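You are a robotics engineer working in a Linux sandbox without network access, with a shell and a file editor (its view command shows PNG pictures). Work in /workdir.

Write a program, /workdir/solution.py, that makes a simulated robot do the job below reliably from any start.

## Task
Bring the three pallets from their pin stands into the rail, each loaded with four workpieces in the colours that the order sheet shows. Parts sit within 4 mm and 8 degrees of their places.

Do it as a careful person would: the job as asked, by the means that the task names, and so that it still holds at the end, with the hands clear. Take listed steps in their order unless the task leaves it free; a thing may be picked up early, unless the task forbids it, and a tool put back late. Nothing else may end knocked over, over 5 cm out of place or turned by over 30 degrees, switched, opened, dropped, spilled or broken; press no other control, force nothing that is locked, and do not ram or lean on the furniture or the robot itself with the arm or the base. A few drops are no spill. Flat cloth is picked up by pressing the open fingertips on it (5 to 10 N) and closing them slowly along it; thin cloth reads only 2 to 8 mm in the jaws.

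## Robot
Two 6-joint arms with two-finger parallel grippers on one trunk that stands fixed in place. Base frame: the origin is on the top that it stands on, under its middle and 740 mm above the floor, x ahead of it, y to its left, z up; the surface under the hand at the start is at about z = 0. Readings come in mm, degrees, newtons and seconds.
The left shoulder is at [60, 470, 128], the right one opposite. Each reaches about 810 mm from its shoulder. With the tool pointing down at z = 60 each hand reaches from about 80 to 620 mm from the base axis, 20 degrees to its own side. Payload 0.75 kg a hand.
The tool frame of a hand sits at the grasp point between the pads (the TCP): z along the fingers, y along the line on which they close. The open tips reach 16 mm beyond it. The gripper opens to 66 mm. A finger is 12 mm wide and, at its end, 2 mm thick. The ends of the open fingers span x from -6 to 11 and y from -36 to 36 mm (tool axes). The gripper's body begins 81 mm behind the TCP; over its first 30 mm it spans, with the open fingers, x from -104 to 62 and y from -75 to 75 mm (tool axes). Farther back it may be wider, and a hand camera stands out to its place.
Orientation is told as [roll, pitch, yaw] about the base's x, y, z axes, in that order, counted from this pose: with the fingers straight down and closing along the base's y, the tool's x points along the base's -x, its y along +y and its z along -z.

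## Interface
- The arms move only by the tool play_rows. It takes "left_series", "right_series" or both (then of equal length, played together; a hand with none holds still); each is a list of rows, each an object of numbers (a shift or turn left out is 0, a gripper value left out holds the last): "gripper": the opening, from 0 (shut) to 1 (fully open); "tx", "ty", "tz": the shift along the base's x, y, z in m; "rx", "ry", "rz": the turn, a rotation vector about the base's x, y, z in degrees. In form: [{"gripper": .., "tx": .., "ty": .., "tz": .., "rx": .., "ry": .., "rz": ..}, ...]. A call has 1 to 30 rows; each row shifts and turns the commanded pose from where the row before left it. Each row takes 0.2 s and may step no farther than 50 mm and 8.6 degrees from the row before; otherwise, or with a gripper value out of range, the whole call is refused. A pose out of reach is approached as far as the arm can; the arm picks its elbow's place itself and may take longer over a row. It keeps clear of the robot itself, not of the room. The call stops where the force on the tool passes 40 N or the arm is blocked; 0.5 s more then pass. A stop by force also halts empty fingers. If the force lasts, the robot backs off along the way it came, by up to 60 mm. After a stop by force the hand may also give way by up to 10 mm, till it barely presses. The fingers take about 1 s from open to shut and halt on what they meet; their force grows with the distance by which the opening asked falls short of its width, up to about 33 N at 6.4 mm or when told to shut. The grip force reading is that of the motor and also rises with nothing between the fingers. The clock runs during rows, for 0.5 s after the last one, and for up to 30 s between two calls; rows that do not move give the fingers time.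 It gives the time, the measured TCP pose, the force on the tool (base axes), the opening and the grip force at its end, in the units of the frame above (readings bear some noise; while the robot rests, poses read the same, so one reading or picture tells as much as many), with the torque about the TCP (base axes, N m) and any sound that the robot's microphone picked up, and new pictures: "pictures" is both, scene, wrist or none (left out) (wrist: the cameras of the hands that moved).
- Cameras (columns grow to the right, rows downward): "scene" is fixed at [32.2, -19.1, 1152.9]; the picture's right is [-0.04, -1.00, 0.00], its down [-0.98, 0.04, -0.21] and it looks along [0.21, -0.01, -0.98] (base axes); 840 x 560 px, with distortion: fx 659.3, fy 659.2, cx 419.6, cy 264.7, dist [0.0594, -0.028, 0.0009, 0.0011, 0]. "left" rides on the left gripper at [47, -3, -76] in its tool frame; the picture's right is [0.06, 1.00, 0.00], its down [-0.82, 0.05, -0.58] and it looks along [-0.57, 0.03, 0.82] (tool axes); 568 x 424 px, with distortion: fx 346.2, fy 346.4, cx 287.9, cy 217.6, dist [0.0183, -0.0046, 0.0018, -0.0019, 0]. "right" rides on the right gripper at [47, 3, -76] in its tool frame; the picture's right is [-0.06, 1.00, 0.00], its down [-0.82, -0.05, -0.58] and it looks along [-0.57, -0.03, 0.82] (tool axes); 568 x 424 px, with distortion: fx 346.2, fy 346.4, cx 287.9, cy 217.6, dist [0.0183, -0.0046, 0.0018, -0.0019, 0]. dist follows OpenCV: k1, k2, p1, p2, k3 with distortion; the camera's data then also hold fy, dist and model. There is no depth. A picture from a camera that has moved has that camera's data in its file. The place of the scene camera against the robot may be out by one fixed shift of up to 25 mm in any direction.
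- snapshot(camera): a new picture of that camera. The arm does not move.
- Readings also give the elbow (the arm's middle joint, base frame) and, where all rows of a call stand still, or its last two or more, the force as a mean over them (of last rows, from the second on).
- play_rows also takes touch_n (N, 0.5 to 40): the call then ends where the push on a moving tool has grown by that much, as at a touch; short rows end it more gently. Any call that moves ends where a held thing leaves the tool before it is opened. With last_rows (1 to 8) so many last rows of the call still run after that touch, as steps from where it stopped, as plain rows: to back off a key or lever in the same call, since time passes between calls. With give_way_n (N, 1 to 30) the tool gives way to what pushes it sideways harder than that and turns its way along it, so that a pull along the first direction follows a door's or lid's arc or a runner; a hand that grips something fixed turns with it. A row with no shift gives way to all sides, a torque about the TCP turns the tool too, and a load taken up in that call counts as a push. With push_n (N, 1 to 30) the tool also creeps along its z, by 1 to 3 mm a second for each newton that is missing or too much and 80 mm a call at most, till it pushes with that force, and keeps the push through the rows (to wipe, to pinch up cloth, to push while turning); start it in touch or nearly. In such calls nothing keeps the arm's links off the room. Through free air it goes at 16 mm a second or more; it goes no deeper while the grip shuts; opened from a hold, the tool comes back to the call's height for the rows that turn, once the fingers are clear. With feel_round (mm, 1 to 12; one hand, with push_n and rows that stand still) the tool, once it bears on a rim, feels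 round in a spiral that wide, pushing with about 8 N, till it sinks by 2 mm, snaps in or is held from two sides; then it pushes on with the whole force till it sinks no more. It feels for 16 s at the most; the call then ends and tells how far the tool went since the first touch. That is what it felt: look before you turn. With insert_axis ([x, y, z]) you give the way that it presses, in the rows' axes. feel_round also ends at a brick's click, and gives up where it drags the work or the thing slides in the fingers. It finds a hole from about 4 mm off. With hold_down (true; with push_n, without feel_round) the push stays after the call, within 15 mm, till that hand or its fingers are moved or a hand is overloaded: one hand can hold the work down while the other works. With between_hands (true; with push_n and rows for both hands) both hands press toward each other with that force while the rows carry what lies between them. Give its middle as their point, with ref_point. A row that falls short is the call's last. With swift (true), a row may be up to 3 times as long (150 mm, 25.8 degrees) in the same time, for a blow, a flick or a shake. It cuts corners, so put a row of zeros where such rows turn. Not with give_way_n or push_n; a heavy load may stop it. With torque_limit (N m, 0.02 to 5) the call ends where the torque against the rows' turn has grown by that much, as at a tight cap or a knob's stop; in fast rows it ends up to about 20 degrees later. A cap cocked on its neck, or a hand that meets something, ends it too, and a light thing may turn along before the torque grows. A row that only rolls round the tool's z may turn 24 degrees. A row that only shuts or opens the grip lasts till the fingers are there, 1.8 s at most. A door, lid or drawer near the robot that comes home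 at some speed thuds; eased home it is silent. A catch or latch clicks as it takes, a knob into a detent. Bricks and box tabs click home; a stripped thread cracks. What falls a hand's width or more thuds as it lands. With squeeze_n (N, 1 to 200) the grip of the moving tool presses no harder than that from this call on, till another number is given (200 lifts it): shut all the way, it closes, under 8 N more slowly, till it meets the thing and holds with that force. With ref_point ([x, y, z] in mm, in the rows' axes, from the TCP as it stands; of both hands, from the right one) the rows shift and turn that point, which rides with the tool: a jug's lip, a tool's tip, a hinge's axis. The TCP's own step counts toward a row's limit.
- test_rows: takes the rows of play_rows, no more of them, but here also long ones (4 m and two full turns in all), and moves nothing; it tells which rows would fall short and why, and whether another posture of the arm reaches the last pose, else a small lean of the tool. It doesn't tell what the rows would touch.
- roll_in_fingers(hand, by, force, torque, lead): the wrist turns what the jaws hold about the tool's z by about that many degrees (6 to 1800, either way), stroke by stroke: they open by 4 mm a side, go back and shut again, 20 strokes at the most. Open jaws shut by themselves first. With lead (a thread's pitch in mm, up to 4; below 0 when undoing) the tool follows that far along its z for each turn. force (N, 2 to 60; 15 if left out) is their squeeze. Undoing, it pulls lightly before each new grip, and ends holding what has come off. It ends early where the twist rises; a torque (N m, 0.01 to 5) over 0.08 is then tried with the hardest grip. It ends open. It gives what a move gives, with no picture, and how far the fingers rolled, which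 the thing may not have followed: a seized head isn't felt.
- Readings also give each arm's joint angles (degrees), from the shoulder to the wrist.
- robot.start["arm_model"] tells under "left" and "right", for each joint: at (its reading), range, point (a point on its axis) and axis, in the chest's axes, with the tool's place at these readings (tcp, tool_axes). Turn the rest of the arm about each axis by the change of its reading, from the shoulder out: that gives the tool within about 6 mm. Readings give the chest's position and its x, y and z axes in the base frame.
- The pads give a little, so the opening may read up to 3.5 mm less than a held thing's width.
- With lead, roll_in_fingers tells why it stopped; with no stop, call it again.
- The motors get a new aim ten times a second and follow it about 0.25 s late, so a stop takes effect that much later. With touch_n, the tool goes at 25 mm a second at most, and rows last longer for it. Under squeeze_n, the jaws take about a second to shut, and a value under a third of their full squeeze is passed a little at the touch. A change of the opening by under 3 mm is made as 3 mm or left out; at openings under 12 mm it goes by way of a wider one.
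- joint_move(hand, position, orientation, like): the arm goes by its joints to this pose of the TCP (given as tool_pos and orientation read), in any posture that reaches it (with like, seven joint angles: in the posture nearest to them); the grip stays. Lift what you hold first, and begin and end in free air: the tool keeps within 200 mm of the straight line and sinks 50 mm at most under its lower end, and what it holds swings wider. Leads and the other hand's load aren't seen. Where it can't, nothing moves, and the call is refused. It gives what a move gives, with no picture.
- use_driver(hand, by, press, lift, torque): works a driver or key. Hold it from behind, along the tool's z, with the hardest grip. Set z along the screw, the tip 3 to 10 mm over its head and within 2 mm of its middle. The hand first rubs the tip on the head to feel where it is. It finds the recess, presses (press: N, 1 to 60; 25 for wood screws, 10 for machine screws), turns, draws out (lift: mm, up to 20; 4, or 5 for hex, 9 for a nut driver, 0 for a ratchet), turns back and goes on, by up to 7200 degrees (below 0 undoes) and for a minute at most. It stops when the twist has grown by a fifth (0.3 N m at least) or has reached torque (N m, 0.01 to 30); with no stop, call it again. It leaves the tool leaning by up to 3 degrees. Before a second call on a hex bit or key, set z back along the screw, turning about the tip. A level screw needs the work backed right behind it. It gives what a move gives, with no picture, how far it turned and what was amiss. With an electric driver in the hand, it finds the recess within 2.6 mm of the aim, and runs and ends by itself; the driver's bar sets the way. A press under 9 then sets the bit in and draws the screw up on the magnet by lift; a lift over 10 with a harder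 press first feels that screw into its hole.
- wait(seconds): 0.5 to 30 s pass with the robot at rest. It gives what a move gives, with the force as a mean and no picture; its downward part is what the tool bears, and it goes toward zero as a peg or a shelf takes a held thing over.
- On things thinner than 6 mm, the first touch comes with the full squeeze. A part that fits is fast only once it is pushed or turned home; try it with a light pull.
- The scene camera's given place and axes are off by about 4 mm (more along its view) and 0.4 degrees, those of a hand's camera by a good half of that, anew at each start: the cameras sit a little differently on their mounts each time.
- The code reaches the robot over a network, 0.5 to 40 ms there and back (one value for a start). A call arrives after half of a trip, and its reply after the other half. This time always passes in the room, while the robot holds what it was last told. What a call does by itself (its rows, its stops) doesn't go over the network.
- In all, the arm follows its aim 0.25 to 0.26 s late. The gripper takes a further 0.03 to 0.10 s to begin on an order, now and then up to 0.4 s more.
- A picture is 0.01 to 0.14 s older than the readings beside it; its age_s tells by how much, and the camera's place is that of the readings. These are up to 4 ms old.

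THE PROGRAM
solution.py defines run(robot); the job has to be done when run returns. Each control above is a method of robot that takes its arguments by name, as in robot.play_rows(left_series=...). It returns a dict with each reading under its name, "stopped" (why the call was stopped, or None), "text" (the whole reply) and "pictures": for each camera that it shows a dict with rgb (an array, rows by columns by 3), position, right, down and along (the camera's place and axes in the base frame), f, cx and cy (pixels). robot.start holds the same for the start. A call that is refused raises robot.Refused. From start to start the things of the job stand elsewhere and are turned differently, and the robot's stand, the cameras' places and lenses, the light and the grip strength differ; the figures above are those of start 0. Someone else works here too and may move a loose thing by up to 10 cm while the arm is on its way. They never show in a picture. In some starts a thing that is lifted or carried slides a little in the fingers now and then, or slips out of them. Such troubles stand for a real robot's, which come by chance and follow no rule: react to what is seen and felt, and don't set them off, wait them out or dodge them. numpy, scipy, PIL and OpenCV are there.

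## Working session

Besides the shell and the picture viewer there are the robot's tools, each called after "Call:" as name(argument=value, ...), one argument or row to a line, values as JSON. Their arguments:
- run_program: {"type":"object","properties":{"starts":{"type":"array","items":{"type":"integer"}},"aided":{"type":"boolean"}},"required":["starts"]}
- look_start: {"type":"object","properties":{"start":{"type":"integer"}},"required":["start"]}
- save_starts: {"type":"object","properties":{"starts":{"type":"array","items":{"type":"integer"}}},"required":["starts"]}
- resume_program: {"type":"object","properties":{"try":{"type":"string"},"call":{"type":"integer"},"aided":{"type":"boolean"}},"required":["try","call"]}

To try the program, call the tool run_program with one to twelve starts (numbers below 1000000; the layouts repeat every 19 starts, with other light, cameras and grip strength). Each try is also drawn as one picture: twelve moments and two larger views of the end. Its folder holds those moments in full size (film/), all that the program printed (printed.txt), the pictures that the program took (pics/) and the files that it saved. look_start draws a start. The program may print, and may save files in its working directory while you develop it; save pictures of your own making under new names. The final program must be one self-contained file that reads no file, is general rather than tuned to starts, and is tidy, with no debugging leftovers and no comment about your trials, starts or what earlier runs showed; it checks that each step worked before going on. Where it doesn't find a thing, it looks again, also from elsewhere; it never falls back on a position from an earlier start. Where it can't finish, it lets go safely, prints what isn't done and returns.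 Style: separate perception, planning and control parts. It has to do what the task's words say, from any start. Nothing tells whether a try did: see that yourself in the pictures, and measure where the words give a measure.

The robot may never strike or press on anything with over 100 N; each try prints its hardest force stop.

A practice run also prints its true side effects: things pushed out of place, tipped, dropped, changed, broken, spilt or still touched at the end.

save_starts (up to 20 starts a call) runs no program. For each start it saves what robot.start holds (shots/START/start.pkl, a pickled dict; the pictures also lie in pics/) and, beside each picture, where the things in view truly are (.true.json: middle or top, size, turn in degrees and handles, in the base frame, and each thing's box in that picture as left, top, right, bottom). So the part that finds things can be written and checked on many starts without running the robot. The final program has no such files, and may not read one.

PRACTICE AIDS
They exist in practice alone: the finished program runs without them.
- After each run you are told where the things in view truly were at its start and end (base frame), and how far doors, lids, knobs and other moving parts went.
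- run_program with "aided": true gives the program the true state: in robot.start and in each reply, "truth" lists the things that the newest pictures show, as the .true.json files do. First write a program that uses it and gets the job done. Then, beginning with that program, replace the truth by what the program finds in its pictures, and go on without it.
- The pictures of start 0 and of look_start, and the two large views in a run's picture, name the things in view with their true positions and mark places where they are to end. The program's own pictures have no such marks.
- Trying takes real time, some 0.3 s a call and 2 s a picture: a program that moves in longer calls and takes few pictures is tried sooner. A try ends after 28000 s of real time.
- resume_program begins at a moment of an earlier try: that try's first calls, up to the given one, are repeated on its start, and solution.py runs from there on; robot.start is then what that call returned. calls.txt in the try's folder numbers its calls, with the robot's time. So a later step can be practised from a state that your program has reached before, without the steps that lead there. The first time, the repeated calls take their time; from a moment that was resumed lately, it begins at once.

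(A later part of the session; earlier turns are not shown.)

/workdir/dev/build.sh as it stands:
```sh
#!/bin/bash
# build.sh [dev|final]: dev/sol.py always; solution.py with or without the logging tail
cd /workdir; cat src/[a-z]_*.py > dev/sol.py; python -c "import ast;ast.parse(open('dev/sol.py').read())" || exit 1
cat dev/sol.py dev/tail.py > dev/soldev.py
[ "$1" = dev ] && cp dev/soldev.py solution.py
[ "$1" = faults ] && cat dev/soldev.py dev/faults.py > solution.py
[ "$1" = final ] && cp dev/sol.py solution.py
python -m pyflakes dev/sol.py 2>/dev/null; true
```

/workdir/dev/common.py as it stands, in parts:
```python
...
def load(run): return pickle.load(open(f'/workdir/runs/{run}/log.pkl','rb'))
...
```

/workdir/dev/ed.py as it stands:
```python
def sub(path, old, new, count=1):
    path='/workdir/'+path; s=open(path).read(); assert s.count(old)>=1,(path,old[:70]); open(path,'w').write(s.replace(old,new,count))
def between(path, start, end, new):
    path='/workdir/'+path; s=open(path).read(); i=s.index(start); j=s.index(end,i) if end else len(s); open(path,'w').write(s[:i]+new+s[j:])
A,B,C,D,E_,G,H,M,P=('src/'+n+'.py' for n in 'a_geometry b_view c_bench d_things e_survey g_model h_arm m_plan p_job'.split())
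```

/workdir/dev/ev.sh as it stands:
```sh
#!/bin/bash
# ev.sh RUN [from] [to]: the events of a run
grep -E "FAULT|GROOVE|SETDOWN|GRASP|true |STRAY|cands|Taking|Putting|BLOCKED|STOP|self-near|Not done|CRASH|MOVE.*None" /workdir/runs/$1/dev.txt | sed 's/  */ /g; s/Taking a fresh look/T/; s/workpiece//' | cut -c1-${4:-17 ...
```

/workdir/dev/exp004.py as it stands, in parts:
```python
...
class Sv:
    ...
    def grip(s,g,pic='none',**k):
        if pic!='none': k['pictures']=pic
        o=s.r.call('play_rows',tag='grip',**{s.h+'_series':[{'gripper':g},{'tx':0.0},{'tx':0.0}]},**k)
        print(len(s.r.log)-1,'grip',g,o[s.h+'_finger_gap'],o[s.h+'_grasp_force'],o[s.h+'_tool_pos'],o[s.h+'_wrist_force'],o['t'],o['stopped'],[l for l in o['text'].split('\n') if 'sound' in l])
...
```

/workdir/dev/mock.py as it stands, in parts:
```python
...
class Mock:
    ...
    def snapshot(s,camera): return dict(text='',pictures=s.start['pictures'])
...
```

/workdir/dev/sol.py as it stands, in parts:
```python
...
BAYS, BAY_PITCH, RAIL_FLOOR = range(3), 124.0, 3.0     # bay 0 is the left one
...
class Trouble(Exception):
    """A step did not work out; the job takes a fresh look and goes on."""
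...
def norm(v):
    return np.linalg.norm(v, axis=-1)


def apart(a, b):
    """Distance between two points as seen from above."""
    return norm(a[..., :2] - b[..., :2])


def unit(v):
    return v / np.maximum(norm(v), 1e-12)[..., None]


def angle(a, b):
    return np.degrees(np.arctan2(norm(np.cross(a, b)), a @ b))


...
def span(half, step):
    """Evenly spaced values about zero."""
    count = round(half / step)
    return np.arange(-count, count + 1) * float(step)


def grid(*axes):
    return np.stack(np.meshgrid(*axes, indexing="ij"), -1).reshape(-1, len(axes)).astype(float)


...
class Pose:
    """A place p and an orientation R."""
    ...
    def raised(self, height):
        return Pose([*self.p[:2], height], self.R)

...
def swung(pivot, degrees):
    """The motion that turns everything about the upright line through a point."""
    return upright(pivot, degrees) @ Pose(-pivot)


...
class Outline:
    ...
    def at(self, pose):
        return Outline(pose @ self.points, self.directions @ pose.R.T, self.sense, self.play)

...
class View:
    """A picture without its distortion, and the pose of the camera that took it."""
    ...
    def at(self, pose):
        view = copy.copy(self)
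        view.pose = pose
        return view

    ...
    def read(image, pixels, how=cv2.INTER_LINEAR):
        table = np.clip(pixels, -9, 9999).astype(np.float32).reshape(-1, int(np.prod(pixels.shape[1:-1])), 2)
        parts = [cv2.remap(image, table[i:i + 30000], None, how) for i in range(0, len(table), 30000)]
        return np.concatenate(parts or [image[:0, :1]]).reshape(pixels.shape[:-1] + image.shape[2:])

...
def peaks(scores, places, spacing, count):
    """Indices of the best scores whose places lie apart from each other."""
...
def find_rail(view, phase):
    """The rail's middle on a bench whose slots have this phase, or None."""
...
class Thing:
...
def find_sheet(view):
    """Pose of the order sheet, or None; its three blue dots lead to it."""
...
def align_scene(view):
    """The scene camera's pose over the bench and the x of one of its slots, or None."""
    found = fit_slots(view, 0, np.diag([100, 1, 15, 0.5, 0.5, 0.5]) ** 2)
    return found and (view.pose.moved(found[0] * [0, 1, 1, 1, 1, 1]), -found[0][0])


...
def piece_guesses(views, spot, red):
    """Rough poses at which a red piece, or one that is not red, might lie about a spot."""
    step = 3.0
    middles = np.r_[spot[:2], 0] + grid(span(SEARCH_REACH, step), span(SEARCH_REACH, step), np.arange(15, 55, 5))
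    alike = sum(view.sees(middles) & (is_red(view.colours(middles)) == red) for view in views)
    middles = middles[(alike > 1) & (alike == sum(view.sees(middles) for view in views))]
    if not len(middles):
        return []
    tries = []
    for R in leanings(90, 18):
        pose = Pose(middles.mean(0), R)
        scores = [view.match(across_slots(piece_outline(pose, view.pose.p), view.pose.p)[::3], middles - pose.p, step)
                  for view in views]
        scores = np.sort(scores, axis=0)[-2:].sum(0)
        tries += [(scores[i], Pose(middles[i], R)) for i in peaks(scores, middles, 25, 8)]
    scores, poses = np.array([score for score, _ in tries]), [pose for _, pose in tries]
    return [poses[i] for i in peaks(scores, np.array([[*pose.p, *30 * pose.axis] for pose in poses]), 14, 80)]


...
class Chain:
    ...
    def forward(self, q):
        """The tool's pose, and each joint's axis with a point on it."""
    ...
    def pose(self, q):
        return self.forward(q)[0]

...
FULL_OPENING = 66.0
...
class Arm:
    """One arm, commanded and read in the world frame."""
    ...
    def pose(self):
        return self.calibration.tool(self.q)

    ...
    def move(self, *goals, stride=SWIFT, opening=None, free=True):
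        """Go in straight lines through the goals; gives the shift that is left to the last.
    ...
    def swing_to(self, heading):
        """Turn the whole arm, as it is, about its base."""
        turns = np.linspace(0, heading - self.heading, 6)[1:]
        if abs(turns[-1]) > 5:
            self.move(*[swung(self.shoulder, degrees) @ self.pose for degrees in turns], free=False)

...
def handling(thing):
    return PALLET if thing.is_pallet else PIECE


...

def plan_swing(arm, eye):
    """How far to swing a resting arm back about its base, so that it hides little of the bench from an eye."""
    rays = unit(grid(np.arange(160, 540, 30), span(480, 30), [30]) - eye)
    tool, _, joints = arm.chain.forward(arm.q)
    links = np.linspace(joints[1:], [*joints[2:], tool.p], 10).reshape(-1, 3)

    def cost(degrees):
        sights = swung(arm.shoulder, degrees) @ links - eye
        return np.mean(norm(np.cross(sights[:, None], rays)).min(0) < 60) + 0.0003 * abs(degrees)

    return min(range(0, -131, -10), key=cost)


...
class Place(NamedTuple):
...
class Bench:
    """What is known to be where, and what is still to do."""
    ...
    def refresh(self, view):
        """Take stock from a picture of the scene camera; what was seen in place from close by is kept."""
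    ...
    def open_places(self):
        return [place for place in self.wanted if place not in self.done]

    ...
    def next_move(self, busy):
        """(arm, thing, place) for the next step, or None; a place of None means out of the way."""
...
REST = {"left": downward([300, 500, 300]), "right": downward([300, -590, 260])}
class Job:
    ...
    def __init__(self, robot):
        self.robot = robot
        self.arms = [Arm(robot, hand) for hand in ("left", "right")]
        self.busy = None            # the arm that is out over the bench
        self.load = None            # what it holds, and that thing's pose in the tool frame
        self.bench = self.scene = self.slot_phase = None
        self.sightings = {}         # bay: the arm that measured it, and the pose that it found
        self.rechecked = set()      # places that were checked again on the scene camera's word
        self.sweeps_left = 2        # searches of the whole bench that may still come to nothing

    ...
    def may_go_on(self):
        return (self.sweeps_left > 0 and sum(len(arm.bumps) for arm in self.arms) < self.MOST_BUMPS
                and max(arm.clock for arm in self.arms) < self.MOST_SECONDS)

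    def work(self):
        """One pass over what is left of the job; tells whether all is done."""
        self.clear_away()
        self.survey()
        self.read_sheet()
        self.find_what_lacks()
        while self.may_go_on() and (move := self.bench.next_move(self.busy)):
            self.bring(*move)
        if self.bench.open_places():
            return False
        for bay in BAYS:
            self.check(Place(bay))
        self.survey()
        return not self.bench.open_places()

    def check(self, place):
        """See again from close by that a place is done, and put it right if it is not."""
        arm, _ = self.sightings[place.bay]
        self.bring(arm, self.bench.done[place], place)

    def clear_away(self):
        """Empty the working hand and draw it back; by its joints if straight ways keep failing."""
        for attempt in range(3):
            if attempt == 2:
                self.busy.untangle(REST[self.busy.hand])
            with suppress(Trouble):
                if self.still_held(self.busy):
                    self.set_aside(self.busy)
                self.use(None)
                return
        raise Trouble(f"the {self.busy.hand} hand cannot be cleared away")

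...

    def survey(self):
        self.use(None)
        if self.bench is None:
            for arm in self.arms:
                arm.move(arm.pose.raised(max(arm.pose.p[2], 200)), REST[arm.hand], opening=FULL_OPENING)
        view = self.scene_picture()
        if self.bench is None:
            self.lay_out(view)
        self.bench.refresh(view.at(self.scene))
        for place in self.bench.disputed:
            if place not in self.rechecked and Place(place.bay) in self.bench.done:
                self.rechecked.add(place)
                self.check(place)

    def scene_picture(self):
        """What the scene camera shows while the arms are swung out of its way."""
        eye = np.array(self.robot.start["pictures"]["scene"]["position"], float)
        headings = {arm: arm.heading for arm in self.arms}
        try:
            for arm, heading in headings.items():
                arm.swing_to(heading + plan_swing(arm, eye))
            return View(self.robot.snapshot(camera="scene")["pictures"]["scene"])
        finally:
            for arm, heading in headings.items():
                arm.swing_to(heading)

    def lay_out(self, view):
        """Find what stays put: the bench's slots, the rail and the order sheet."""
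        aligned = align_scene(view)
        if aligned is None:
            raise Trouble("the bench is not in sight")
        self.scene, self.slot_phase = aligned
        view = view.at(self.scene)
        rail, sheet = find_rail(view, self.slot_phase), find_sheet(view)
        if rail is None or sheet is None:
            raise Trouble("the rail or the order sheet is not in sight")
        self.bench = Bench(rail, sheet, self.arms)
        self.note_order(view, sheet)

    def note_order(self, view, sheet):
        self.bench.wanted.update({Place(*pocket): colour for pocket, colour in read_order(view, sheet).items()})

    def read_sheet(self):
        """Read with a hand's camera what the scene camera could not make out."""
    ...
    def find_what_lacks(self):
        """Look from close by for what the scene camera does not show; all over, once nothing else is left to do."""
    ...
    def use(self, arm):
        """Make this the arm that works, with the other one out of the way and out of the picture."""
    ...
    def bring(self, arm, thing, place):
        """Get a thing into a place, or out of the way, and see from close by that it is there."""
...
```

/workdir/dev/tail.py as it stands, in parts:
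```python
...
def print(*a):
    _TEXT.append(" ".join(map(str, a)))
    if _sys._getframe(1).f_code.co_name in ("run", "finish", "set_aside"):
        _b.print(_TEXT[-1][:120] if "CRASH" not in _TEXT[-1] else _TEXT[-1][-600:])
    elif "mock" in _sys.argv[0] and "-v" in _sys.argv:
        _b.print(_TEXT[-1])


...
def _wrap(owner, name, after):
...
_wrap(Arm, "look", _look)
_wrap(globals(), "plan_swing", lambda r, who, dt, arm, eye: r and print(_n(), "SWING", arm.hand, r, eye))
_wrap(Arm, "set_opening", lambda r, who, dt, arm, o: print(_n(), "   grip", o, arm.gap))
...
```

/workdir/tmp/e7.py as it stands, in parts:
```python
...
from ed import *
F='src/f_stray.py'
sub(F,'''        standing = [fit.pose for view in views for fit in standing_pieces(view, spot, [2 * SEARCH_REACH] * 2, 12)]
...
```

```bash
cd /workdir; ls runs/020_start98; for r in runs/020_start*; do echo $r; grep -E "STRAY|Taking|BLOCKED|SWING|miss [0-9.]+ pallet|SURVEY" $r/dev.txt | sed 's/  */ /g' | cut -c1-110 | uniq; done 2>&1 | head -120
```

```text
calls.txt
dev.txt
film
film.png
log.pkl
looks.pkl
pics
printed.txt
solution.py
runs/020_start103
[3 t6] SURVEY cpu 3.7 rail [ 156.1 72.0 3.0] sheet [ 414.3 67.4 4.8] order rbrsbssbsrbr done 0
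[34 t69] miss 1.35 pallet [ 155.3 196.9 3.1]
[60 t108] miss 0.56 pallet [ 155.8 72.8 3.4]
[91 t174] miss 0.49 pallet [155.7 -52.2 3.3]
[213 t387] BLOCKED
[256 t450] BLOCKED
[379 t653] miss 1.49 pallet [ 154.8 196.1 3.1]
[381 t656] miss 0.77 pallet [ 155.5 72.8 3.5]
[384 t669] miss 0.59 pallet [155.7 -52.3 3.8]
[386 t675] SURVEY cpu 3.8 rail [ 156.1 72.0 3.0] sheet [ 413.9 67.3 5.1] order rbrsbssbsrbr done 15
runs/020_start107
[3 t4] SURVEY cpu 3.5 rail [ 257.0 35.0 3.0] sheet [500.4 -6.3 6.1] order rbrsbssbsrbr done 0
[34 t68] miss 0.50 pallet [ 256.6 159.3 3.5]
[59 t112] miss 0.88 pallet [ 257.0 36.3 3.6]
[93 t180] miss 0.89 pallet [256.7 -89.9 3.4]
[347 t613] miss 0.85 pallet [ 256.6 158.2 3.8]
[349 t616] miss 0.76 pallet [ 257.0 36.1 3.6]
[352 t629] miss 0.46 pallet [257.0 -89.5 3.8]
[354 t634] SURVEY cpu 2.3 rail [ 257.0 35.0 3.0] sheet [500.5 -6.3 5.9] order rbrsbssbsrbr done 15
runs/020_start110
[3 t5] SURVEY cpu 3.8 rail [ 265.2 34.0 3.0] sheet [ 491.8 63.7 6.7] order rbrsbssbsrbr done 0
[33 t67] miss 0.32 pallet [ 265.3 157.7 3.6]
[60 t108] miss 0.66 pallet [ 264.6 34.5 3.7]
[92 t172] miss 1.67 pallet [264.0 -91.1 2.9]
[245 t425] BLOCKED
[366 t621] miss 0.98 pallet [ 265.3 157.1 3.7]
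[368 t624] miss 1.14 pallet [ 264.6 35.1 3.7]
[371 t636] miss 1.77 pallet [263.7 -90.8 3.3]
[373 t642] SURVEY cpu 4.1 rail [ 265.2 34.0 3.0] sheet [ 491.9 63.8 6.5] order rbrsbssbsrbr done 15
runs/020_start111
[3 t5] SURVEY cpu 3.6 rail [ 271.3 80.0 3.0] sheet [ 516.0 98.9 5.8] order rbrsbssbsrbr done 0
[33 t67] miss 1.47 pallet [ 271.0 205.3 3.1]
[60 t107] miss 0.93 pallet [ 271.0 81.5 2.8]
[93 t178] miss 1.21 pallet [270.2 -44.4 3.0]
[358 t616] BLOCKED
[374 t640] miss 1.02 pallet [ 270.5 204.5 3.2]
[376 t644] miss 2.06 pallet [ 270.8 82.1 3.2]
[389 t663] miss 1.27 pallet [ 271.7 81.8 3.2]
[392 t675] miss 2.14 pallet [269.8 -45.1 3.2]
[407 t697] miss 1.67 pallet [271.8 -42.5 3.3]
[409 t703] SURVEY cpu 3.9 rail [ 271.3 80.0 3.0] sheet [ 516.3 99.1 5.3] order rbrsbssbsrbr done 15
runs/020_start98
[3 t5] SURVEY cpu 3.2 rail [ 254.9 24.0 3.0] sheet [493.3 -63.2 6.0] order rbrsbssbsrbr done 0
[34 t67] miss 0.48 pallet [ 254.6 148.3 3.1]
[58 t105] miss 0.74 pallet [ 255.4 25.1 3.3]
[91 t171] miss 0.34 pallet [255.1 -99.7 2.9]
[189 t338] BLOCKED
Taking a fresh look: the black piece does not go into the front right pocket of the middle bay
[202 t362] SURVEY cpu 3.9 rail [ 254.9 24.0 3.0] sheet [493.2 -63.1 6.1] order rbrsbssbsrbr done 7
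[379 t673] miss 0.61 pallet [ 254.4 147.7 4.1]
[381 t677] miss 0.91 pallet [ 254.9 25.5 3.4]
[384 t689] miss 0.46 pallet [255.1 -99.6 3.7]
[386 t694] SURVEY cpu 3.8 rail [ 254.9 24.0 3.0] sheet [493.1 -63.2 6.1] order rbrsbssbsrbr done 15
```

```bash
cd /workdir; n=$(grep -n BLOCKED runs/020_start98/dev.txt | head -1 | cut -d: -f1); sed -n "$((n-28)),$((n+75))p" runs/020_start98/dev.txt | sed 's/  */ /g' | cut -c1-170
```

```text
[171 t305] colour silver 0.69
[171 t305] miss 0.00 silver [282.2 -73.3 21.4]
[171 t305] MOVE right black [ 318.1 -441.9 18.1] -> the front right pocket of the middle bay
[172 t306] mv travel r [284.4 -71.0 90.6] left [ 0.2 -0.8 -1.1] rot 0.3 gap 66.1 
[173 t311] mv travel r [ 320.2 -439.8 85.1] left [-1.0 -0.5 -5.9] rot 1.0 gap 66.1 
[174 t312] cal look True [ 0.0 -0.0 0.1] [ 1.0 0.0 -1.0] /10
[174 t312] look examine right cpu 0.1
[174 t312] fit locate_piece [ 317.7 -445.2 19.6] yaw -0.0 tilt 0.8 sup 0.84 seen 1.00 cpu 0.0
[174 t312] colour black 0.16
[174 t312] miss inf black [ 317.7 -445.2 19.6]
[175 t313] mv pick r [ 319.9 -443.0 69.6] left [-0.5 0.1 0.4] rot 0.7 gap 54.0 
[176 t315] mv pick r [ 319.9 -443.0 57.6] left [-0.7 0.2 -0.3] rot 0.3 gap 54.0 
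[177 t317] mv creep r [ 319.9 -443.0 36.6] left [ 0.2 -0.7 -0.1] rot 0.2 gap 54.0 F [1.1, 0.5, 3.7]
[178 t318] grip 0 38.8
[179 t321] mv travel r [ 319.5 -442.0 105.5] left [ 0.4 1.0 0.1] rot 0.4 gap 38.8 
[180 t326] mv travel r [ 241.5 11.1 105.2] left [ 3.6 -0.2 11.5] rot 1.8 gap 38.8 
[181 t327] cal look True [-0.0 0.1 0.1] [-1.0 -0.0 0.0] /10
[181 t327] look measure_load right cpu 0.0
[181 t327] held_thing measure_load [ 3.6 -0.0 16.4] yaw 45.1 tilt 178.7 sup 0.85 seen 0.73 cpu 0.1
[181 t327] settle_pallet measure_pocket [ 254.7 23.8 3.0] yaw -0.2 tilt 0.1 sup 0.82 seen 0.77 cpu 0.0
[182 t329] mv lower r [230.5 -0.5 65.7] left [ 0.9 -0.9 -1.4] rot 0.5 gap 38.8 
[183 t330] mv lower r [230.5 -0.5 58.7] left [ 1.5 0.4 0.4] rot 0.1 gap 38.8 
[184 t332] mv lower r [230.5 -0.5 53.2] left [ 0.7 -0.6 -0.2] rot 0.2 gap 38.8 
[185 t333] mv settle r [230.5 -0.5 52.7] left [ 0.7 -0.2 1.8] rot 0.1 gap 38.8 
[186 t334] mv settle r [230.5 -0.5 52.7] left [ 0.3 -0.4 1.0] rot 0.1 gap 38.8 
[187 t335] mv creep r [230.5 -0.5 43.3] left [-0.4 -1.6 -4.6] rot 0.4 gap 38.8 F [-0.9, -1.4, 6.9]
[188 t337] mv creep r [230.5 -0.5 39.3] left [-0.4 -1.1 -6.4] rot 0.7 gap 38.8 F [1.5, 4.8, 11.3]
[189 t338] mv creep r [230.5 -0.5 37.9] left [-0.2 -1.3 -7.8] rot 0.6 gap 38.8 F [-1.4, -3.5, 10.2]
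[189 t338] BLOCKED
[190 t340] mv travel r [ 230.7 0.8 105.6] left [-0.5 2.3 5.9] rot 0.8 gap 38.8 
[191 t341] mv travel r [ 230.7 0.8 105.6] left [ 1.0 -0.9 0.4] rot 0.4 gap 38.8 
[192 t343] mv travel r [ 241.1 10.1 105.1] left [-0.9 -0.9 -1.5] rot 0.7 gap 38.8 
[193 t343] cal look True [-0.0 0.0 -0.0] [-0.0 -0.0 -0.0] /10
[193 t343] look measure_load right cpu 0.0
[193 t343] held_thing measure_load [ 3.2 0.2 15.1] yaw 43.7 tilt 170.4 sup 0.77 seen 0.76 cpu 0.1
Taking a fresh look: the black piece does not go into the front right pocket of the middle bay
[193 t343] SETDOWN black piece was 1 [ 435.0 -420.0 15.0] tilt 0 tool yaw 0 slant 10 cpu 0.0
[194 t349] mv travel r [ 440.7 -420.1 74.3] left [-1.3 0.3 -5.6] rot 0.6 gap 38.8 
[195 t351] mv set_aside r [ 440.7 -420.1 49.3] left [ 0.1 0.4 0.3] rot 0.2 gap 38.8 
[196 t352] mv set_aside r [ 440.7 -420.1 39.3] left [-1.7 -0.2 0.2] rot 0.2 gap 38.8 F [1.1, -0.4, 2.1]
[197 t353] mv creep r [ 442.4 -419.9 34.1] left [-0.5 -0.2 0.6] rot 0.2 gap 38.8 F [0.3, -0.2, 2.4]
[198 t354] mv creep r [ 442.9 -419.7 28.5] left [-1.6 -0.3 -1.6] rot 0.2 gap 38.8 F [-0.2, -0.4, 6.5]
[199 t357] grip 54 54.0
[200 t359] mv travel r [ 444.5 -419.2 90.7] left [ 0.8 0.2 -0.1] rot 0.2 gap 54.0 
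[201 t362] mv travel r [ 300.0 -590.0 260.0] left [ 0.4 0.3 -6.0] rot 1.1 gap 65.7 
[202 t362] SURVEY cpu 3.9 rail [ 254.9 24.0 3.0] sheet [493.2 -63.1 6.1] order rbrsbssbsrbr done 7
 loose red [ 364.7 361.4 18.5] yaw 0 tilt 1 shade 0.64
 loose red [ 338.3 426.3 18.2] yaw 0 tilt 0 shade 0.62
 loose black [ 273.7 399.8 17.8] yaw -0 tilt 0 shade 0.16
 loose black [ 299.9 334.8 17.9] yaw 0 tilt 0 shade 0.15
 loose black [ 438.1 -416.4 17.0] yaw -0 tilt 0 shade 0.15
 loose silver [ 246.9 464.5 17.9] yaw -0 tilt 0 shade 1.25
 loose silver [ 311.7 491.0 18.0] yaw -0 tilt 0 shade 1.21
 loose silver [ 209.3 -328.4 18.2] yaw -0 tilt 1 shade 0.71
[202 t362] MOVE left silver [ 246.9 464.5 17.9] -> the front right pocket of the left bay
[202 t362] MOVE left silver [ 246.9 464.5 17.9] -> the front right pocket of the left bay
[204 t371] mv travel l [ 249.0 466.6 84.9] left [ 0.5 -0.4 -3.2] rot 0.6 gap 66.1 
[205 t371] cal look True [ 0.7 -0.3 0.1] [ 1.0 -2.0 -0.0] /10
[205 t371] look examine left cpu 0.1
[205 t371] fit locate_piece [ 246.4 461.7 18.9] yaw 0.0 tilt 0.3 sup 0.82 seen 1.00 cpu 0.0
[205 t371] colour silver 0.79
[205 t371] miss inf silver [ 246.4 461.7 18.9]
[207 t373] mv pick l [ 248.5 463.8 68.9] left [ 0.6 1.0 0.7] rot 0.3 gap 54.0 
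[208 t375] mv pick l [ 248.5 463.8 56.9] left [ 0.7 -0.2 0.2] rot 0.3 gap 54.0 
[209 t377] mv creep l [ 248.5 463.8 35.9] left [ 0.6 -1.0 0.6] rot 0.4 gap 54.0 F [-0.2, 0.9, 3.8]
[210 t378] grip 0 39.1
[211 t381] mv travel l [ 247.6 464.7 130.1] left [ 0.8 0.7 -0.9] rot 0.5 gap 39.1 
[212 t385] mv travel l [ 240.6 133.9 105.0] left [-4.0 -2.3 6.7] rot 1.5 gap 39.1 
[213 t386] cal look True [-0.2 0.0 -0.5] [ 0.0 -0.0 -1.0] /10
[213 t386] look measure_load left cpu 0.1
[213 t386] held_thing measure_load [ 2.3 0.3 15.2] yaw 45.0 tilt 178.8 sup 0.78 seen 0.70 cpu 0.1
[213 t386] settle_pallet measure_pocket [ 254.5 147.3 3.2] yaw 0.2 tilt 0.1 sup 0.77 seen 0.71 cpu 0.0
[214 t388] mv lower l [ 229.3 121.4 64.7] left [-0.3 -0.4 -0.2] rot 0.2 gap 39.1 
[215 t390] mv lower l [ 229.3 121.4 57.7] left [ 0.0 -0.9 -0.3] rot 0.3 gap 39.1 
[216 t391] mv lower l [ 229.3 121.4 52.2] left [ 0.1 -0.0 0.6] rot 0.1 gap 39.1 
[217 t392] mv creep l [ 229.3 121.4 42.3] left [ 1.1 0.5 0.5] rot 0.3 gap 39.1 F [0.0, -0.5, 2.1]
[218 t394] mv creep l [ 229.3 121.4 36.9] left [ 1.1 0.6 -0.3] rot 0.3 gap 39.1 F [0.0, -1.4, 4.1]
[219 t395] grip 46 46.0
[220 t397] mv travel l [ 228.1 120.9 90.7] left [ 0.1 0.3 0.3] rot 0.4 gap 46.0 
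[221 t399] mv travel l [ 230.2 121.7 88.2] left [ 0.5 0.4 0.2] rot 0.5 gap 66.1 
[222 t400] cal look True [-0.3 0.0 0.2] [-0.0 1.0 -1.0] /10
[222 t400] look examine left cpu 0.0
[222 t400] fit locate_piece [ 226.5 120.1 20.1] yaw -0.0 tilt 0.0 sup 0.87 seen 1.00 cpu 0.0
[222 t400] colour silver 0.63
[222 t400] miss 0.00 silver [ 226.5 120.1 20.1]
[222 t400] MOVE left red [ 338.3 426.3 18.2] -> the front left pocket of the left bay
[223 t401] mv travel l [ 229.6 121.4 90.6] left [-0.3 -0.3 -0.2] rot 0.4 gap 66.1 
[224 t406] mv travel l [ 340.4 424.2 85.2] left [-0.3 1.1 -2.5] rot 1.6 gap 66.1 
[225 t407] cal look True [-0.6 -0.1 0.2] [-0.0 -1.0 0.0] /10
[225 t407] look examine left cpu 0.1
[225 t407] fit locate_piece [ 337.9 424.4 20.3] yaw 0.0 tilt 0.4 sup 0.96 seen 1.00 cpu 0.0
[225 t407] colour red 0.67
[225 t407] miss inf red [ 337.9 424.4 20.3]
[226 t408] mv pick l [ 340.1 422.2 70.3] left [ 0.2 -0.5 0.0] rot 0.3 gap 54.0 
[227 t410] mv pick l [ 340.1 422.2 58.3] left [ 0.8 0.2 1.0] rot 0.2 gap 54.0 
[228 t412] mv creep l [ 340.1 422.2 37.3] left [-0.8 -0.2 0.0] rot 0.3 gap 54.0 F [1.0, 1.3, 3.3]
[229 t413] grip 0 38.8
[230 t416] mv travel l [ 340.7 422.4 105.6] left [ 0.2 0.6 0.4] rot 0.3 gap 38.8 
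[231 t419] mv travel l [ 240.4 161.2 105.3] left [-1.1 -1.8 4.3] rot 0.8 gap 38.8 
[232 t420] cal look True [-0.4 0.0 -0.3] [-1.0 1.0 1.0] /10
[232 t420] look measure_load left cpu 0.1
[232 t420] held_thing measure_load [ 2.3 0.4 17.3] yaw -45.0 tilt 179.1 sup 0.83 seen 0.72 cpu 0.1
[232 t420] settle_pallet measure_pocket [ 254.8 147.9 3.5] yaw 0.1 tilt 0.1 sup 0.87 seen 0.77 cpu 0.0
[233 t422] mv lower l [ 228.9 173.1 67.1] left [-0.9 0.7 -2.6] rot 0.2 gap 38.8 
```

```bash
cd /workdir/dev; for r in 016_start25 016_start33; do echo == $r; ./ev.sh $r 1 400 150 | grep -nE "FAULT|true |STRAY|Not done" | head -60; done
```

```text
== 016_start25
1:[21 t50] FAULT near pallet [ 233.2 155.1 77.4]
2: true practice pallet [258.0, 150.0, 43.0] yaw -92.0 tilt 15
5:[32 t76] STRAY pallet [ 232.6 154.5 0.0] 3 cpu 2.8 [ 240.6 154.5 15.4] tilt 15
6:[66 t137] FAULT way pallet [ 321.9 27.8 71.9]
7: true practice pallet [267.0, 28.0, 44.0] yaw -163.0 tilt 17
10:[77 t165] STRAY pallet [ 320.7 29.1 0.0] 3 cpu 2.0 [ 264.4 33.9 16.4] tilt 16
11:[180 t348] FAULT near black piece [218.0 -84.1 80.5]
12: true practice pallet [258.0, -99.0, 31.0] yaw -180.0 tilt 0
13: true tall black  [271.0, -32.0, 36.0] yaw -42.0 tilt 94
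14: true tall red  [232.0, -126.0, 21.0] yaw 97.0 tilt 0
18:[199 t399] STRAY black [ 277.4 1.3 20.7] 3 cpu 8.3 None
20:[205 t423] STRAY black [218.1 -82.4 15.0] 3 cpu 7.8 [260.9 -29.1 36.0] tilt 87
27:[263 t535] FAULT way red piece [ 271.7 -190.7 85.8]
28: true tall red  [700.0, -273.0, 20.0] yaw 29.0 tilt 90
31:[274 t562] STRAY red [ 272.4 -189.6 15.0] 3 cpu 0.7 None
33:[284 t582] STRAY red [ 240.8 -414.6 20.3] 3 cpu 0.0 None
39:[338 t685] STRAY red [ 272.4 -189.6 15.0] 3 cpu 0.5 None
41:[348 t705] STRAY red [ 240.8 -414.6 20.3] 3 cpu 0.0 None
42:[401 t805] FAULT near red piece [ 218.1 186.5 66.8]
43: true tall red  [234.0, 174.0, 27.0] yaw 66.0 tilt 41
44: true tall red  [700.0, -273.0, 20.0] yaw 29.0 tilt 90
47:[414 t832] STRAY red [ 363.4 419.9 21.3] 3 cpu 0.6 None
49:[421 t852] STRAY red [ 272.4 -189.6 15.0] 3 cpu 0.5 None
51:[432 t872] STRAY red [ 240.8 -414.6 20.3] 3 cpu 0.0 None
54:[446 t908] STRAY red [ 223.6 178.6 21.0] 3 cpu 2.9 [ 224.0 179.1 27.1] tilt 40
56:[452 t927] STRAY red [ 223.6 178.6 21.0] 3 cpu 0.6 None
58:[459 t943] STRAY red [ 363.4 419.9 21.3] 3 cpu 0.5 None
60:[466 t963] STRAY red [ 272.4 -189.6 15.0] 3 cpu 0.5 None
64:[535 t1087] FAULT way silver piece [ 304.9 277.1 88.3]
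65: true tall silver  [312.0, 268.0, 15.0] yaw 67.0 tilt 0
66: true tall red  [700.0, -273.0, 20.0] yaw 29.0 tilt 90
69:[546 t1111] STRAY red [ 223.6 178.6 21.0] 3 cpu 0.5 None
71:[553 t1128] STRAY red [ 363.4 419.9 21.3] 3 cpu 0.0 None
73:[560 t1147] STRAY red [ 272.4 -189.6 15.0] 3 cpu 0.7 None
79:[667 t1350] STRAY red [ 363.4 419.9 21.3] 3 cpu 0.0 None
81:[674 t1369] STRAY red [ 272.4 -189.6 15.0] 3 cpu 0.5 None
83:[684 t1388] STRAY red [ 240.8 -414.6 20.3] 3 cpu 0.0 None
85:[693 t1406] STRAY red [ 300.0 340.0 0.0] 3 cpu 0.0 None
87:[703 t1420] STRAY red [ 300.0 510.0 0.0] 3 cpu 0.0 None
89:[709 t1436] STRAY red [ 470.0 340.0 0.0] 3 cpu 0.0 None
91:[715 t1450] STRAY red [ 470.0 510.0 0.0] 3 cpu 0.0 None
93:[728 t1475] STRAY red [ 130.0 340.0 0.0] 3 cpu 0.0 None
95:[739 t1501] STRAY red [ 300.0 170.0 0.0] 3 cpu 0.6 None
97:[745 t1517] STRAY red [ 470.0 170.0 0.0] 3 cpu 0.0 None
99:[751 t1533] STRAY red [ 130.0 170.0 0.0] 3 cpu 0.5 None
101:[758 t1554] STRAY red [ 300.0 0.0 0.0] 3 cpu 0.8 None
103:[762 t1563] STRAY red [ 470.0 0.0 0.0] 2 cpu 0.0 None
105:[771 t1586] STRAY red [ 300.0 -170.0 0.0] 3 cpu 0.5 None
107:[777 t1603] STRAY red [ 470.0 -170.0 0.0] 3 cpu 0.0 None
109:[783 t1619] STRAY red [ 130.0 -170.0 0.0] 3 cpu 0.7 None
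111:[791 t1636] STRAY red [ 300.0 -340.0 0.0] 3 cpu 0.0 None
113:[797 t1652] STRAY red [ 470.0 -340.0 0.0] 3 cpu 0.0 None
115:[809 t1675] STRAY red [ 130.0 -340.0 0.0] 3 cpu 0.0 None
117:[820 t1695] STRAY red [ 300.0 -510.0 0.0] 3 cpu 0.0 None
119:[826 t1711] STRAY red [ 470.0 -510.0 0.0] 3 cpu 0.0 None
121:[841 t1735] STRAY red [ 130.0 -510.0 0.0] 3 cpu 0.0 None
123:[851 t1760] STRAY red [ 363.4 419.9 21.3] 3 cpu 0.0 None
125:[858 t1778] STRAY red [ 272.4 -189.6 15.0] 3 cpu 0.6 None
127:[868 t1798] STRAY red [ 240.8 -414.6 20.3] 3 cpu 0.0 None
129:[877 t1816] STRAY red [ 300.0 340.0 0.0] 3 cpu 0.0 None
== 016_start33
1:[21 t51] FAULT near pallet [ 254.6 185.7 77.0]
2: true practice pallet [261.0, 202.0, 31.0] yaw -90.0 tilt 0
4:[82 t169] FAULT way pallet [277.0 -59.4 74.3]
5: true practice pallet [264.0, -25.0, 47.0] yaw -120.0 tilt 15
8:[93 t198] STRAY pallet [276.9 -59.6 0.0] 3 cpu 3.6 [261.3 -26.3 19.2] tilt 15
9:[147 t294] FAULT near black piece [222.5 -31.0 67.2]
10: true practice pallet [262.0, -46.0, 31.0] yaw -90.0 tilt 0
11: true tall black  [235.0, -14.0, 28.0] yaw 73.0 tilt 45
15:[166 t347] STRAY black [224.7 -23.4 20.9] 3 cpu 7.5 [224.4 -18.1 29.1] tilt 44
23:[209 t446] FAULT way silver piece [ 225.5 168.4 89.2]
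24: true practice pallet [260.0, 198.0, 31.0] yaw -90.0 tilt 0
25: true tall silver  [235.0, 170.0, 28.0] yaw -177.0 tilt 121
29:[227 t490] STRAY silver [ 223.8 167.8 21.2] 3 cpu 8.2 None
31:[236 t514] STRAY silver [ 286.9 530.8 18.8] 3 cpu 6.6 None
34:[265 t582] STRAY silver [ 223.1 167.8 21.4] 3 cpu 9.5 [ 211.0 138.2 34.3] tilt 71
36:[271 t607] STRAY silver [ 223.1 167.8 21.4] 3 cpu 8.8 None
38:[280 t633] STRAY silver [ 286.9 530.8 18.8] 3 cpu 6.8 None
42:[306 t692] STRAY silver [ 211.0 138.2 34.3] 3 cpu 9.1 [ 211.2 138.5 34.1] tilt 71
44:[312 t718] STRAY silver [ 211.0 138.2 34.3] 3 cpu 8.4 None
46:[318 t743] STRAY silver [ 223.1 167.8 21.4] 3 cpu 7.9 None
48:[327 t767] STRAY silver [ 286.9 530.8 18.8] 3 cpu 6.7 None
51:[340 t805] STRAY silver [ 211.2 138.5 34.1] 3 cpu 7.9 [ 211.2 138.5 33.9] tilt 71
53:[346 t830] STRAY silver [ 211.2 138.5 34.1] 3 cpu 8.3 None
55:[352 t854] STRAY silver [ 223.1 167.8 21.4] 3 cpu 8.9 None
57:[361 t880] STRAY silver [ 286.9 530.8 18.8] 3 cpu 7.3 None
61:[409 t971] FAULT near black piece [ 274.0 173.6 72.5]
62: true practice pallet [262.0, 203.0, 31.0] yaw -91.0 tilt 0
63: true tall silver  [236.0, 175.0, 21.0] yaw -109.0 tilt 180
64: true tall silver  [221.0, 142.0, 33.0] yaw 1.0 tilt 71
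65: true tall black  [290.0, 177.0, 21.0] yaw 50.0 tilt 0
68:[421 t998] STRAY silver [ 211.2 138.5 33.9] 3 cpu 7.4 [ 211.0 138.5 33.9] tilt 71
70:[427 t1022] STRAY silver [ 211.2 138.5 33.9] 3 cpu 6.9 None
72:[433 t1045] STRAY silver [ 223.1 167.8 21.4] 3 cpu 8.0 None
74:[442 t1069] STRAY silver [ 286.9 530.8 18.8] 3 cpu 9.2 None
77:[477 t1151] STRAY red [ 279.3 227.6 21.1] 3 cpu 1.7 [ 281.3 228.2 20.6] tilt 0
79:[483 t1169] STRAY silver [ 211.0 138.5 33.9] 3 cpu 7.8 [ 211.0 138.5 33.9] tilt 71
81:[489 t1193] STRAY silver [ 211.0 138.5 33.9] 3 cpu 7.7 None
83:[495 t1217] STRAY silver [ 223.1 167.8 21.4] 3 cpu 7.1 None
85:[504 t1241] STRAY silver [ 286.9 530.8 18.8] 3 cpu 7.5 None
92:[546 t1318] FAULT way black piece [ 247.2 229.3 84.9]
93: true practice pallet [262.0, 203.0, 31.0] yaw -91.0 tilt 0
94: true tall red  [235.0, 231.0, 21.0] yaw 51.0 tilt 0
95: true tall silver  [236.0, 175.0, 21.0] yaw -109.0 tilt 180
96: true tall red  [289.0, 231.0, 21.0] yaw 53.0 tilt 0
97: true tall black  [258.0, 232.0, 51.0] yaw 80.0 tilt 0
98: true tall silver  [221.0, 142.0, 33.0] yaw 1.0 tilt 71
101:[562 t1346] STRAY black [ 204.1 418.4 20.1] 3 cpu 8.1 None
103:[573 t1374] STRAY black [ 245.9 475.3 19.4] 3 cpu 8.0 None
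105:[580 t1403] STRAY black [224.7 -23.4 20.9] 3 cpu 7.4 None
107:[587 t1430] STRAY silver [ 211.0 138.5 33.9] 3 cpu 7.9 [ 211.1 138.4 33.7] tilt 71
109:[593 t1454] STRAY silver [ 211.0 138.5 33.9] 3 cpu 7.7 None
111:[599 t1479] STRAY silver [ 223.1 167.8 21.4] 3 cpu 8.2 None
113:[608 t1504] STRAY silver [ 286.9 530.8 18.8] 3 cpu 9.5 None
123:[721 t1726] STRAY black [ 204.1 418.4 20.1] 3 cpu 7.1 None
125:[733 t1755] STRAY black [ 245.9 475.3 19.4] 3 cpu 7.4 None
127:[743 t1781] STRAY black [ 272.7 -410.1 19.3] 3 cpu 7.0 None
129:[757 t1811] STRAY black [ 130.0 340.0 0.0] 3 cpu 6.1 None
131:[772 t1847] STRAY black [ 130.0 510.0 0.0] 3 cpu 4.9 None
133:[780 t1869] STRAY black [ 300.0 340.0 0.0] 3 cpu 7.3 None
135:[789 t1892] STRAY black [ 300.0 510.0 0.0] 3 cpu 7.4 None
```

```bash
cd /workdir/dev; cp -r ../src ../tmp/src_020; cat > /workdir/tmp/e9.py <<'E'
import sys; sys.path.insert(0,'/workdir/dev')
from ed import *
between(P,'    def work(self):','    def clear_away','''    def work(self):
        """One pass over what is left of the job; tells whether all is done."""
        self.clear_away()
        self.survey()
        self.read_sheet()
        self.check([place for place in self.bench.disputed if place.corner is None])
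        self.find_what_lacks()
        while self.may_go_on() and (move := self.bench.next_move(self.busy)):
            self.bring(*move)
        if self.bench.open_places():
            return False
        self.check([Place(bay) for bay in BAYS])
        self.survey()
        self.check(self.bench.disputed)
        return not self.bench.open_places()

    def check(self, places):
        """See again from close by that these places are done, and put right those that are not."""
        for place in places:
            arm, _ = self.sightings[place.bay]
            self.bring(arm, self.bench.done[place], place)

''')
between(P,'    def survey(self):','    def lay_out','''    def survey(self):
        self.use(None)
        if self.bench is None:
            for arm in self.arms:
                arm.move(arm.pose.raised(max(arm.pose.p[2], 200)), REST[arm.hand], opening=FULL_OPENING)
        eye = np.array(self.robot.start["pictures"]["scene"]["position"], float)
        for further in SWINGS:
            view = self.scene_picture([plan_swing(arm, eye, further) for arm in self.arms])
            if self.bench or self.lay_out(view):
                self.bench.refresh(view.at(self.scene))
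                return
        raise Trouble("the bench, the rail or the order sheet is not in sight")

    def scene_picture(self, swings):
        """What the scene camera shows while the arms are swung out of its way by so much."""
        headings = [arm.heading for arm in self.arms]
        try:
            for arm, heading, swing in zip(self.arms, headings, swings):
                arm.swing_to(heading + swing)
            return View(self.robot.snapshot(camera="scene")["pictures"]["scene"])
        finally:
            for arm, heading in zip(self.arms, headings):
                arm.swing_to(heading)

''')
sub(P,'''        for further in SWINGS:
            view = self.scene_picture([plan_swing(arm, eye, further) for arm in self.arms])
''','''        for swings in zip(*(plan_swings(arm, eye) for arm in self.arms)):
            view = self.scene_picture(swings)
''')
between(P,'    def lay_out','    def note_order','''    def lay_out(self, view):
        """Find what stays put: the bench's slots, the rail and the order sheet; tells whether all are in sight."""
        aligned = align_scene(view)
        if aligned is None:
            return False
        self.scene, self.slot_phase = aligned
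        view = view.at(self.scene)
        rail, sheet = find_rail(view, self.slot_phase), find_sheet(view)
        if rail is None or sheet is None:
            return False
        self.bench = Bench(rail, sheet, self.arms)
        self.note_order(view, sheet)
        return True

''')
sub(P,'''        self.rechecked = set()      # places that were checked again on the scene camera's word
''','')
between(M,'def plan_swing','# =====','''def plan_swings(arm, eye):
    """Three ways to swing a resting arm about its base, first the one that hides least of the bench from an eye."""
    rays = unit(grid(np.arange(160, 540, 30), span(480, 30), [30]) - eye)
    tool, _, joints = arm.chain.forward(arm.q)
    links = np.linspace(joints[1:], [*joints[2:], tool.p], 10).reshape(-1, 3)

    def share_in_sight(degrees):
        sights = swung(arm.shoulder, degrees) @ links - eye
        return np.mean(norm(np.cross(sights[:, None], rays)).min(0) >= 60)

    swings = np.arange(0, -131, -10)
    merits = np.array([share_in_sight(swing) - 0.0003 * abs(swing) for swing in swings])
    return swings[peaks(merits, swings[:, None], 30, 3)]


''')
sub('src/f_stray.py','np.arange(15, 55, 5)','np.arange(15, 60, 5)')
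sub('dev/tail.py','''_wrap(globals(), "plan_swing", lambda r, who, dt, arm, eye: r and print''','''_wrap(globals(), "plan_swings", lambda r, who, dt, arm, eye: r[0] and print''')
E
python /workdir/tmp/e9.py; ./build.sh dev; python - <<'E'
import ast,re
s=open('/workdir/dev/sol.py').read(); t=ast.parse(s)
names=set()
for n in ast.walk(t):
    if isinstance(n,(ast.FunctionDef,ast.ClassDef)): names.add(n.name)
    if isinstance(n,ast.Name) and isinstance(n.ctx,ast.Store) and n.id.isupper(): names.add(n.id)
    if isinstance(n,ast.Attribute) and isinstance(n.ctx,ast.Store): names.add(n.attr)
print([n for n in names if len(re.findall(r'\b'+n+r'\b',s))<2 and not n.startswith('__')])
for i,l in enumerate(s.split('\n'),1):
    if len(l)>120: print(i,len(l),l.strip()[:140])
E
```

```text
[]
1163 127 """Whether the tool gets there with elbow and wrist well bent, the forearm little twisted and no joint near its end."""
1460 125 options.append((0.04 * abs(pose.yaw - yaw) + 0.2 * angle(-pose.axis, top) + 0.1 * pose.slant + higher, pose))
1557 125 return f"the {'back' if self.corner[0] > 0 else 'front'} {'left' if self.corner[1] > 0 else 'right'} pocket of {bay}"
1708 124 """(penalty, point) for some spots on the bare bench: roomy, near a thing, off the mast and handy for these arms."""
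1716 124 penalties = 0.01 * apart(points, thing.pose.p) + 0.05 * np.maximum([need + 40 - room, 200 - norm(points)], 0).sum(0)
2075 122 self.bench.things.insert(0, Thing(thing.kind, Pose(arm.pose @ grip.p).raised(-handling(thing).bottom), False))
```

```bash
cd /workdir/dev; cat > /workdir/tmp/e10.py <<'E'
import sys; sys.path.insert(0,'/workdir/dev')
from ed import *
sub(H,'"""Whether the tool gets there with elbow and wrist well bent, the forearm little twisted and no joint near its end."""',
 '"""Whether the tool gets there with elbow and wrist well bent, little twist and no joint near its end."""')
sub(M,'''                options.append((0.04 * abs(pose.yaw - yaw) + 0.2 * angle(-pose.axis, top) + 0.1 * pose.slant + higher, pose))
''','''                penalty = 0.04 * abs(pose.yaw - yaw) + 0.2 * angle(-pose.axis, top) + 0.1 * pose.slant + higher
                options.append((penalty, pose))
''')
sub(M,'''        return f"the {'back' if self.corner[0] > 0 else 'front'} {'left' if self.corner[1] > 0 else 'right'} pocket of {bay}"
''','''        row, side = "back" if self.corner[0] > 0 else "front", "left" if self.corner[1] > 0 else "right"
        return f"the {row} {side} pocket of {bay}"
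''')
sub(M,'"""(penalty, point) for some spots on the bare bench: roomy, near a thing, off the mast and handy for these arms."""',
 '"""(penalty, point) for spots on the bare bench: roomy, near a thing, off the mast, handy for these arms."""')
sub(M,'''        penalties = 0.01 * apart(points, thing.pose.p) + 0.05 * np.maximum([need + 40 - room, 200 - norm(points)], 0).sum(0)
''','''        cramped = np.maximum(need + 40 - room, 0) + np.maximum(200 - norm(points), 0)
        penalties = 0.01 * apart(points, thing.pose.p) + 0.05 * cramped
''')
sub(P,'''            self.bench.things.insert(0, Thing(thing.kind, Pose(arm.pose @ grip.p).raised(-handling(thing).bottom), False))
''','''            below = Pose(arm.pose @ grip.p).raised(-handling(thing).bottom)
            self.bench.things.insert(0, Thing(thing.kind, below, sure=False))
''')
E
python /workdir/tmp/e10.py; ./build.sh dev; awk 'length>120' sol.py | wc -l; python - <<'E'
import pickle
from sol import *
class R: pass
for n in (0,13,26,32,36,43,44):
    r=R(); r.start=pickle.load(open(f'/workdir/shots/{n}/start.pkl','rb')); o=[]
    for h in ('left','right'):
        a=Arm(r,h); a.q=a.calibration.joints(REST[h],a.q); o.append(plan_swings(a,np.array(r.start['pictures']['scene']['position'])))
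    print(n,o)
E
time python mock.py "[32,1]"
```

```text
0
0 [array([   0, -110,  -30]), array([  0, -30, -60])]
13 [array([  0, -30, -60]), array([-30, -60,   0])]
26 [array([  0, -30, -60]), array([ -80, -110,  -50])]
32 [array([-110,    0,  -30]), array([  0, -30, -60])]
36 [array([  0, -30, -60]), array([-30,   0, -60])]
43 [array([  0, -30, -60]), array([-110,  -80,  -50])]
44 [array([-110,    0,  -80]), array([  0, -30, -60])]
32 ['All three pallets are in the rail, loaded as the sheet shows.', 'real 18 cpu 19 calls 342 looks 61'] 16 [341 t586]    
1 ['All three pallets are in the rail, loaded as the sheet shows.', 'real 20 cpu 40 calls 341 looks 61'] 16 [339 t553]    
real	0m39.040s
user	0m39.190s
sys	0m0.664s
```

```bash
cd /workdir; dev/build.sh final; cp solution.py tmp/final_a.py; python -m pyflakes solution.py; wc -l solution.py; grep -nE "open\(|pickle|truth|print\(" solution.py
```

```text
2156 solution.py
1752:                print("Taking a fresh look:", trouble)
1803:            print(f"Not done: the {self.busy.hand} hand is not drawn back.")
1805:            print("Not done: the rail and the order sheet were not found, so nothing was moved.")
1808:                print(f"Not done: {self.bench.wanted[place]} in {place}.")
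1810:            print("All three pallets are in the rail, loaded as the sheet shows.")
python3.13: No module named pyflakes
```

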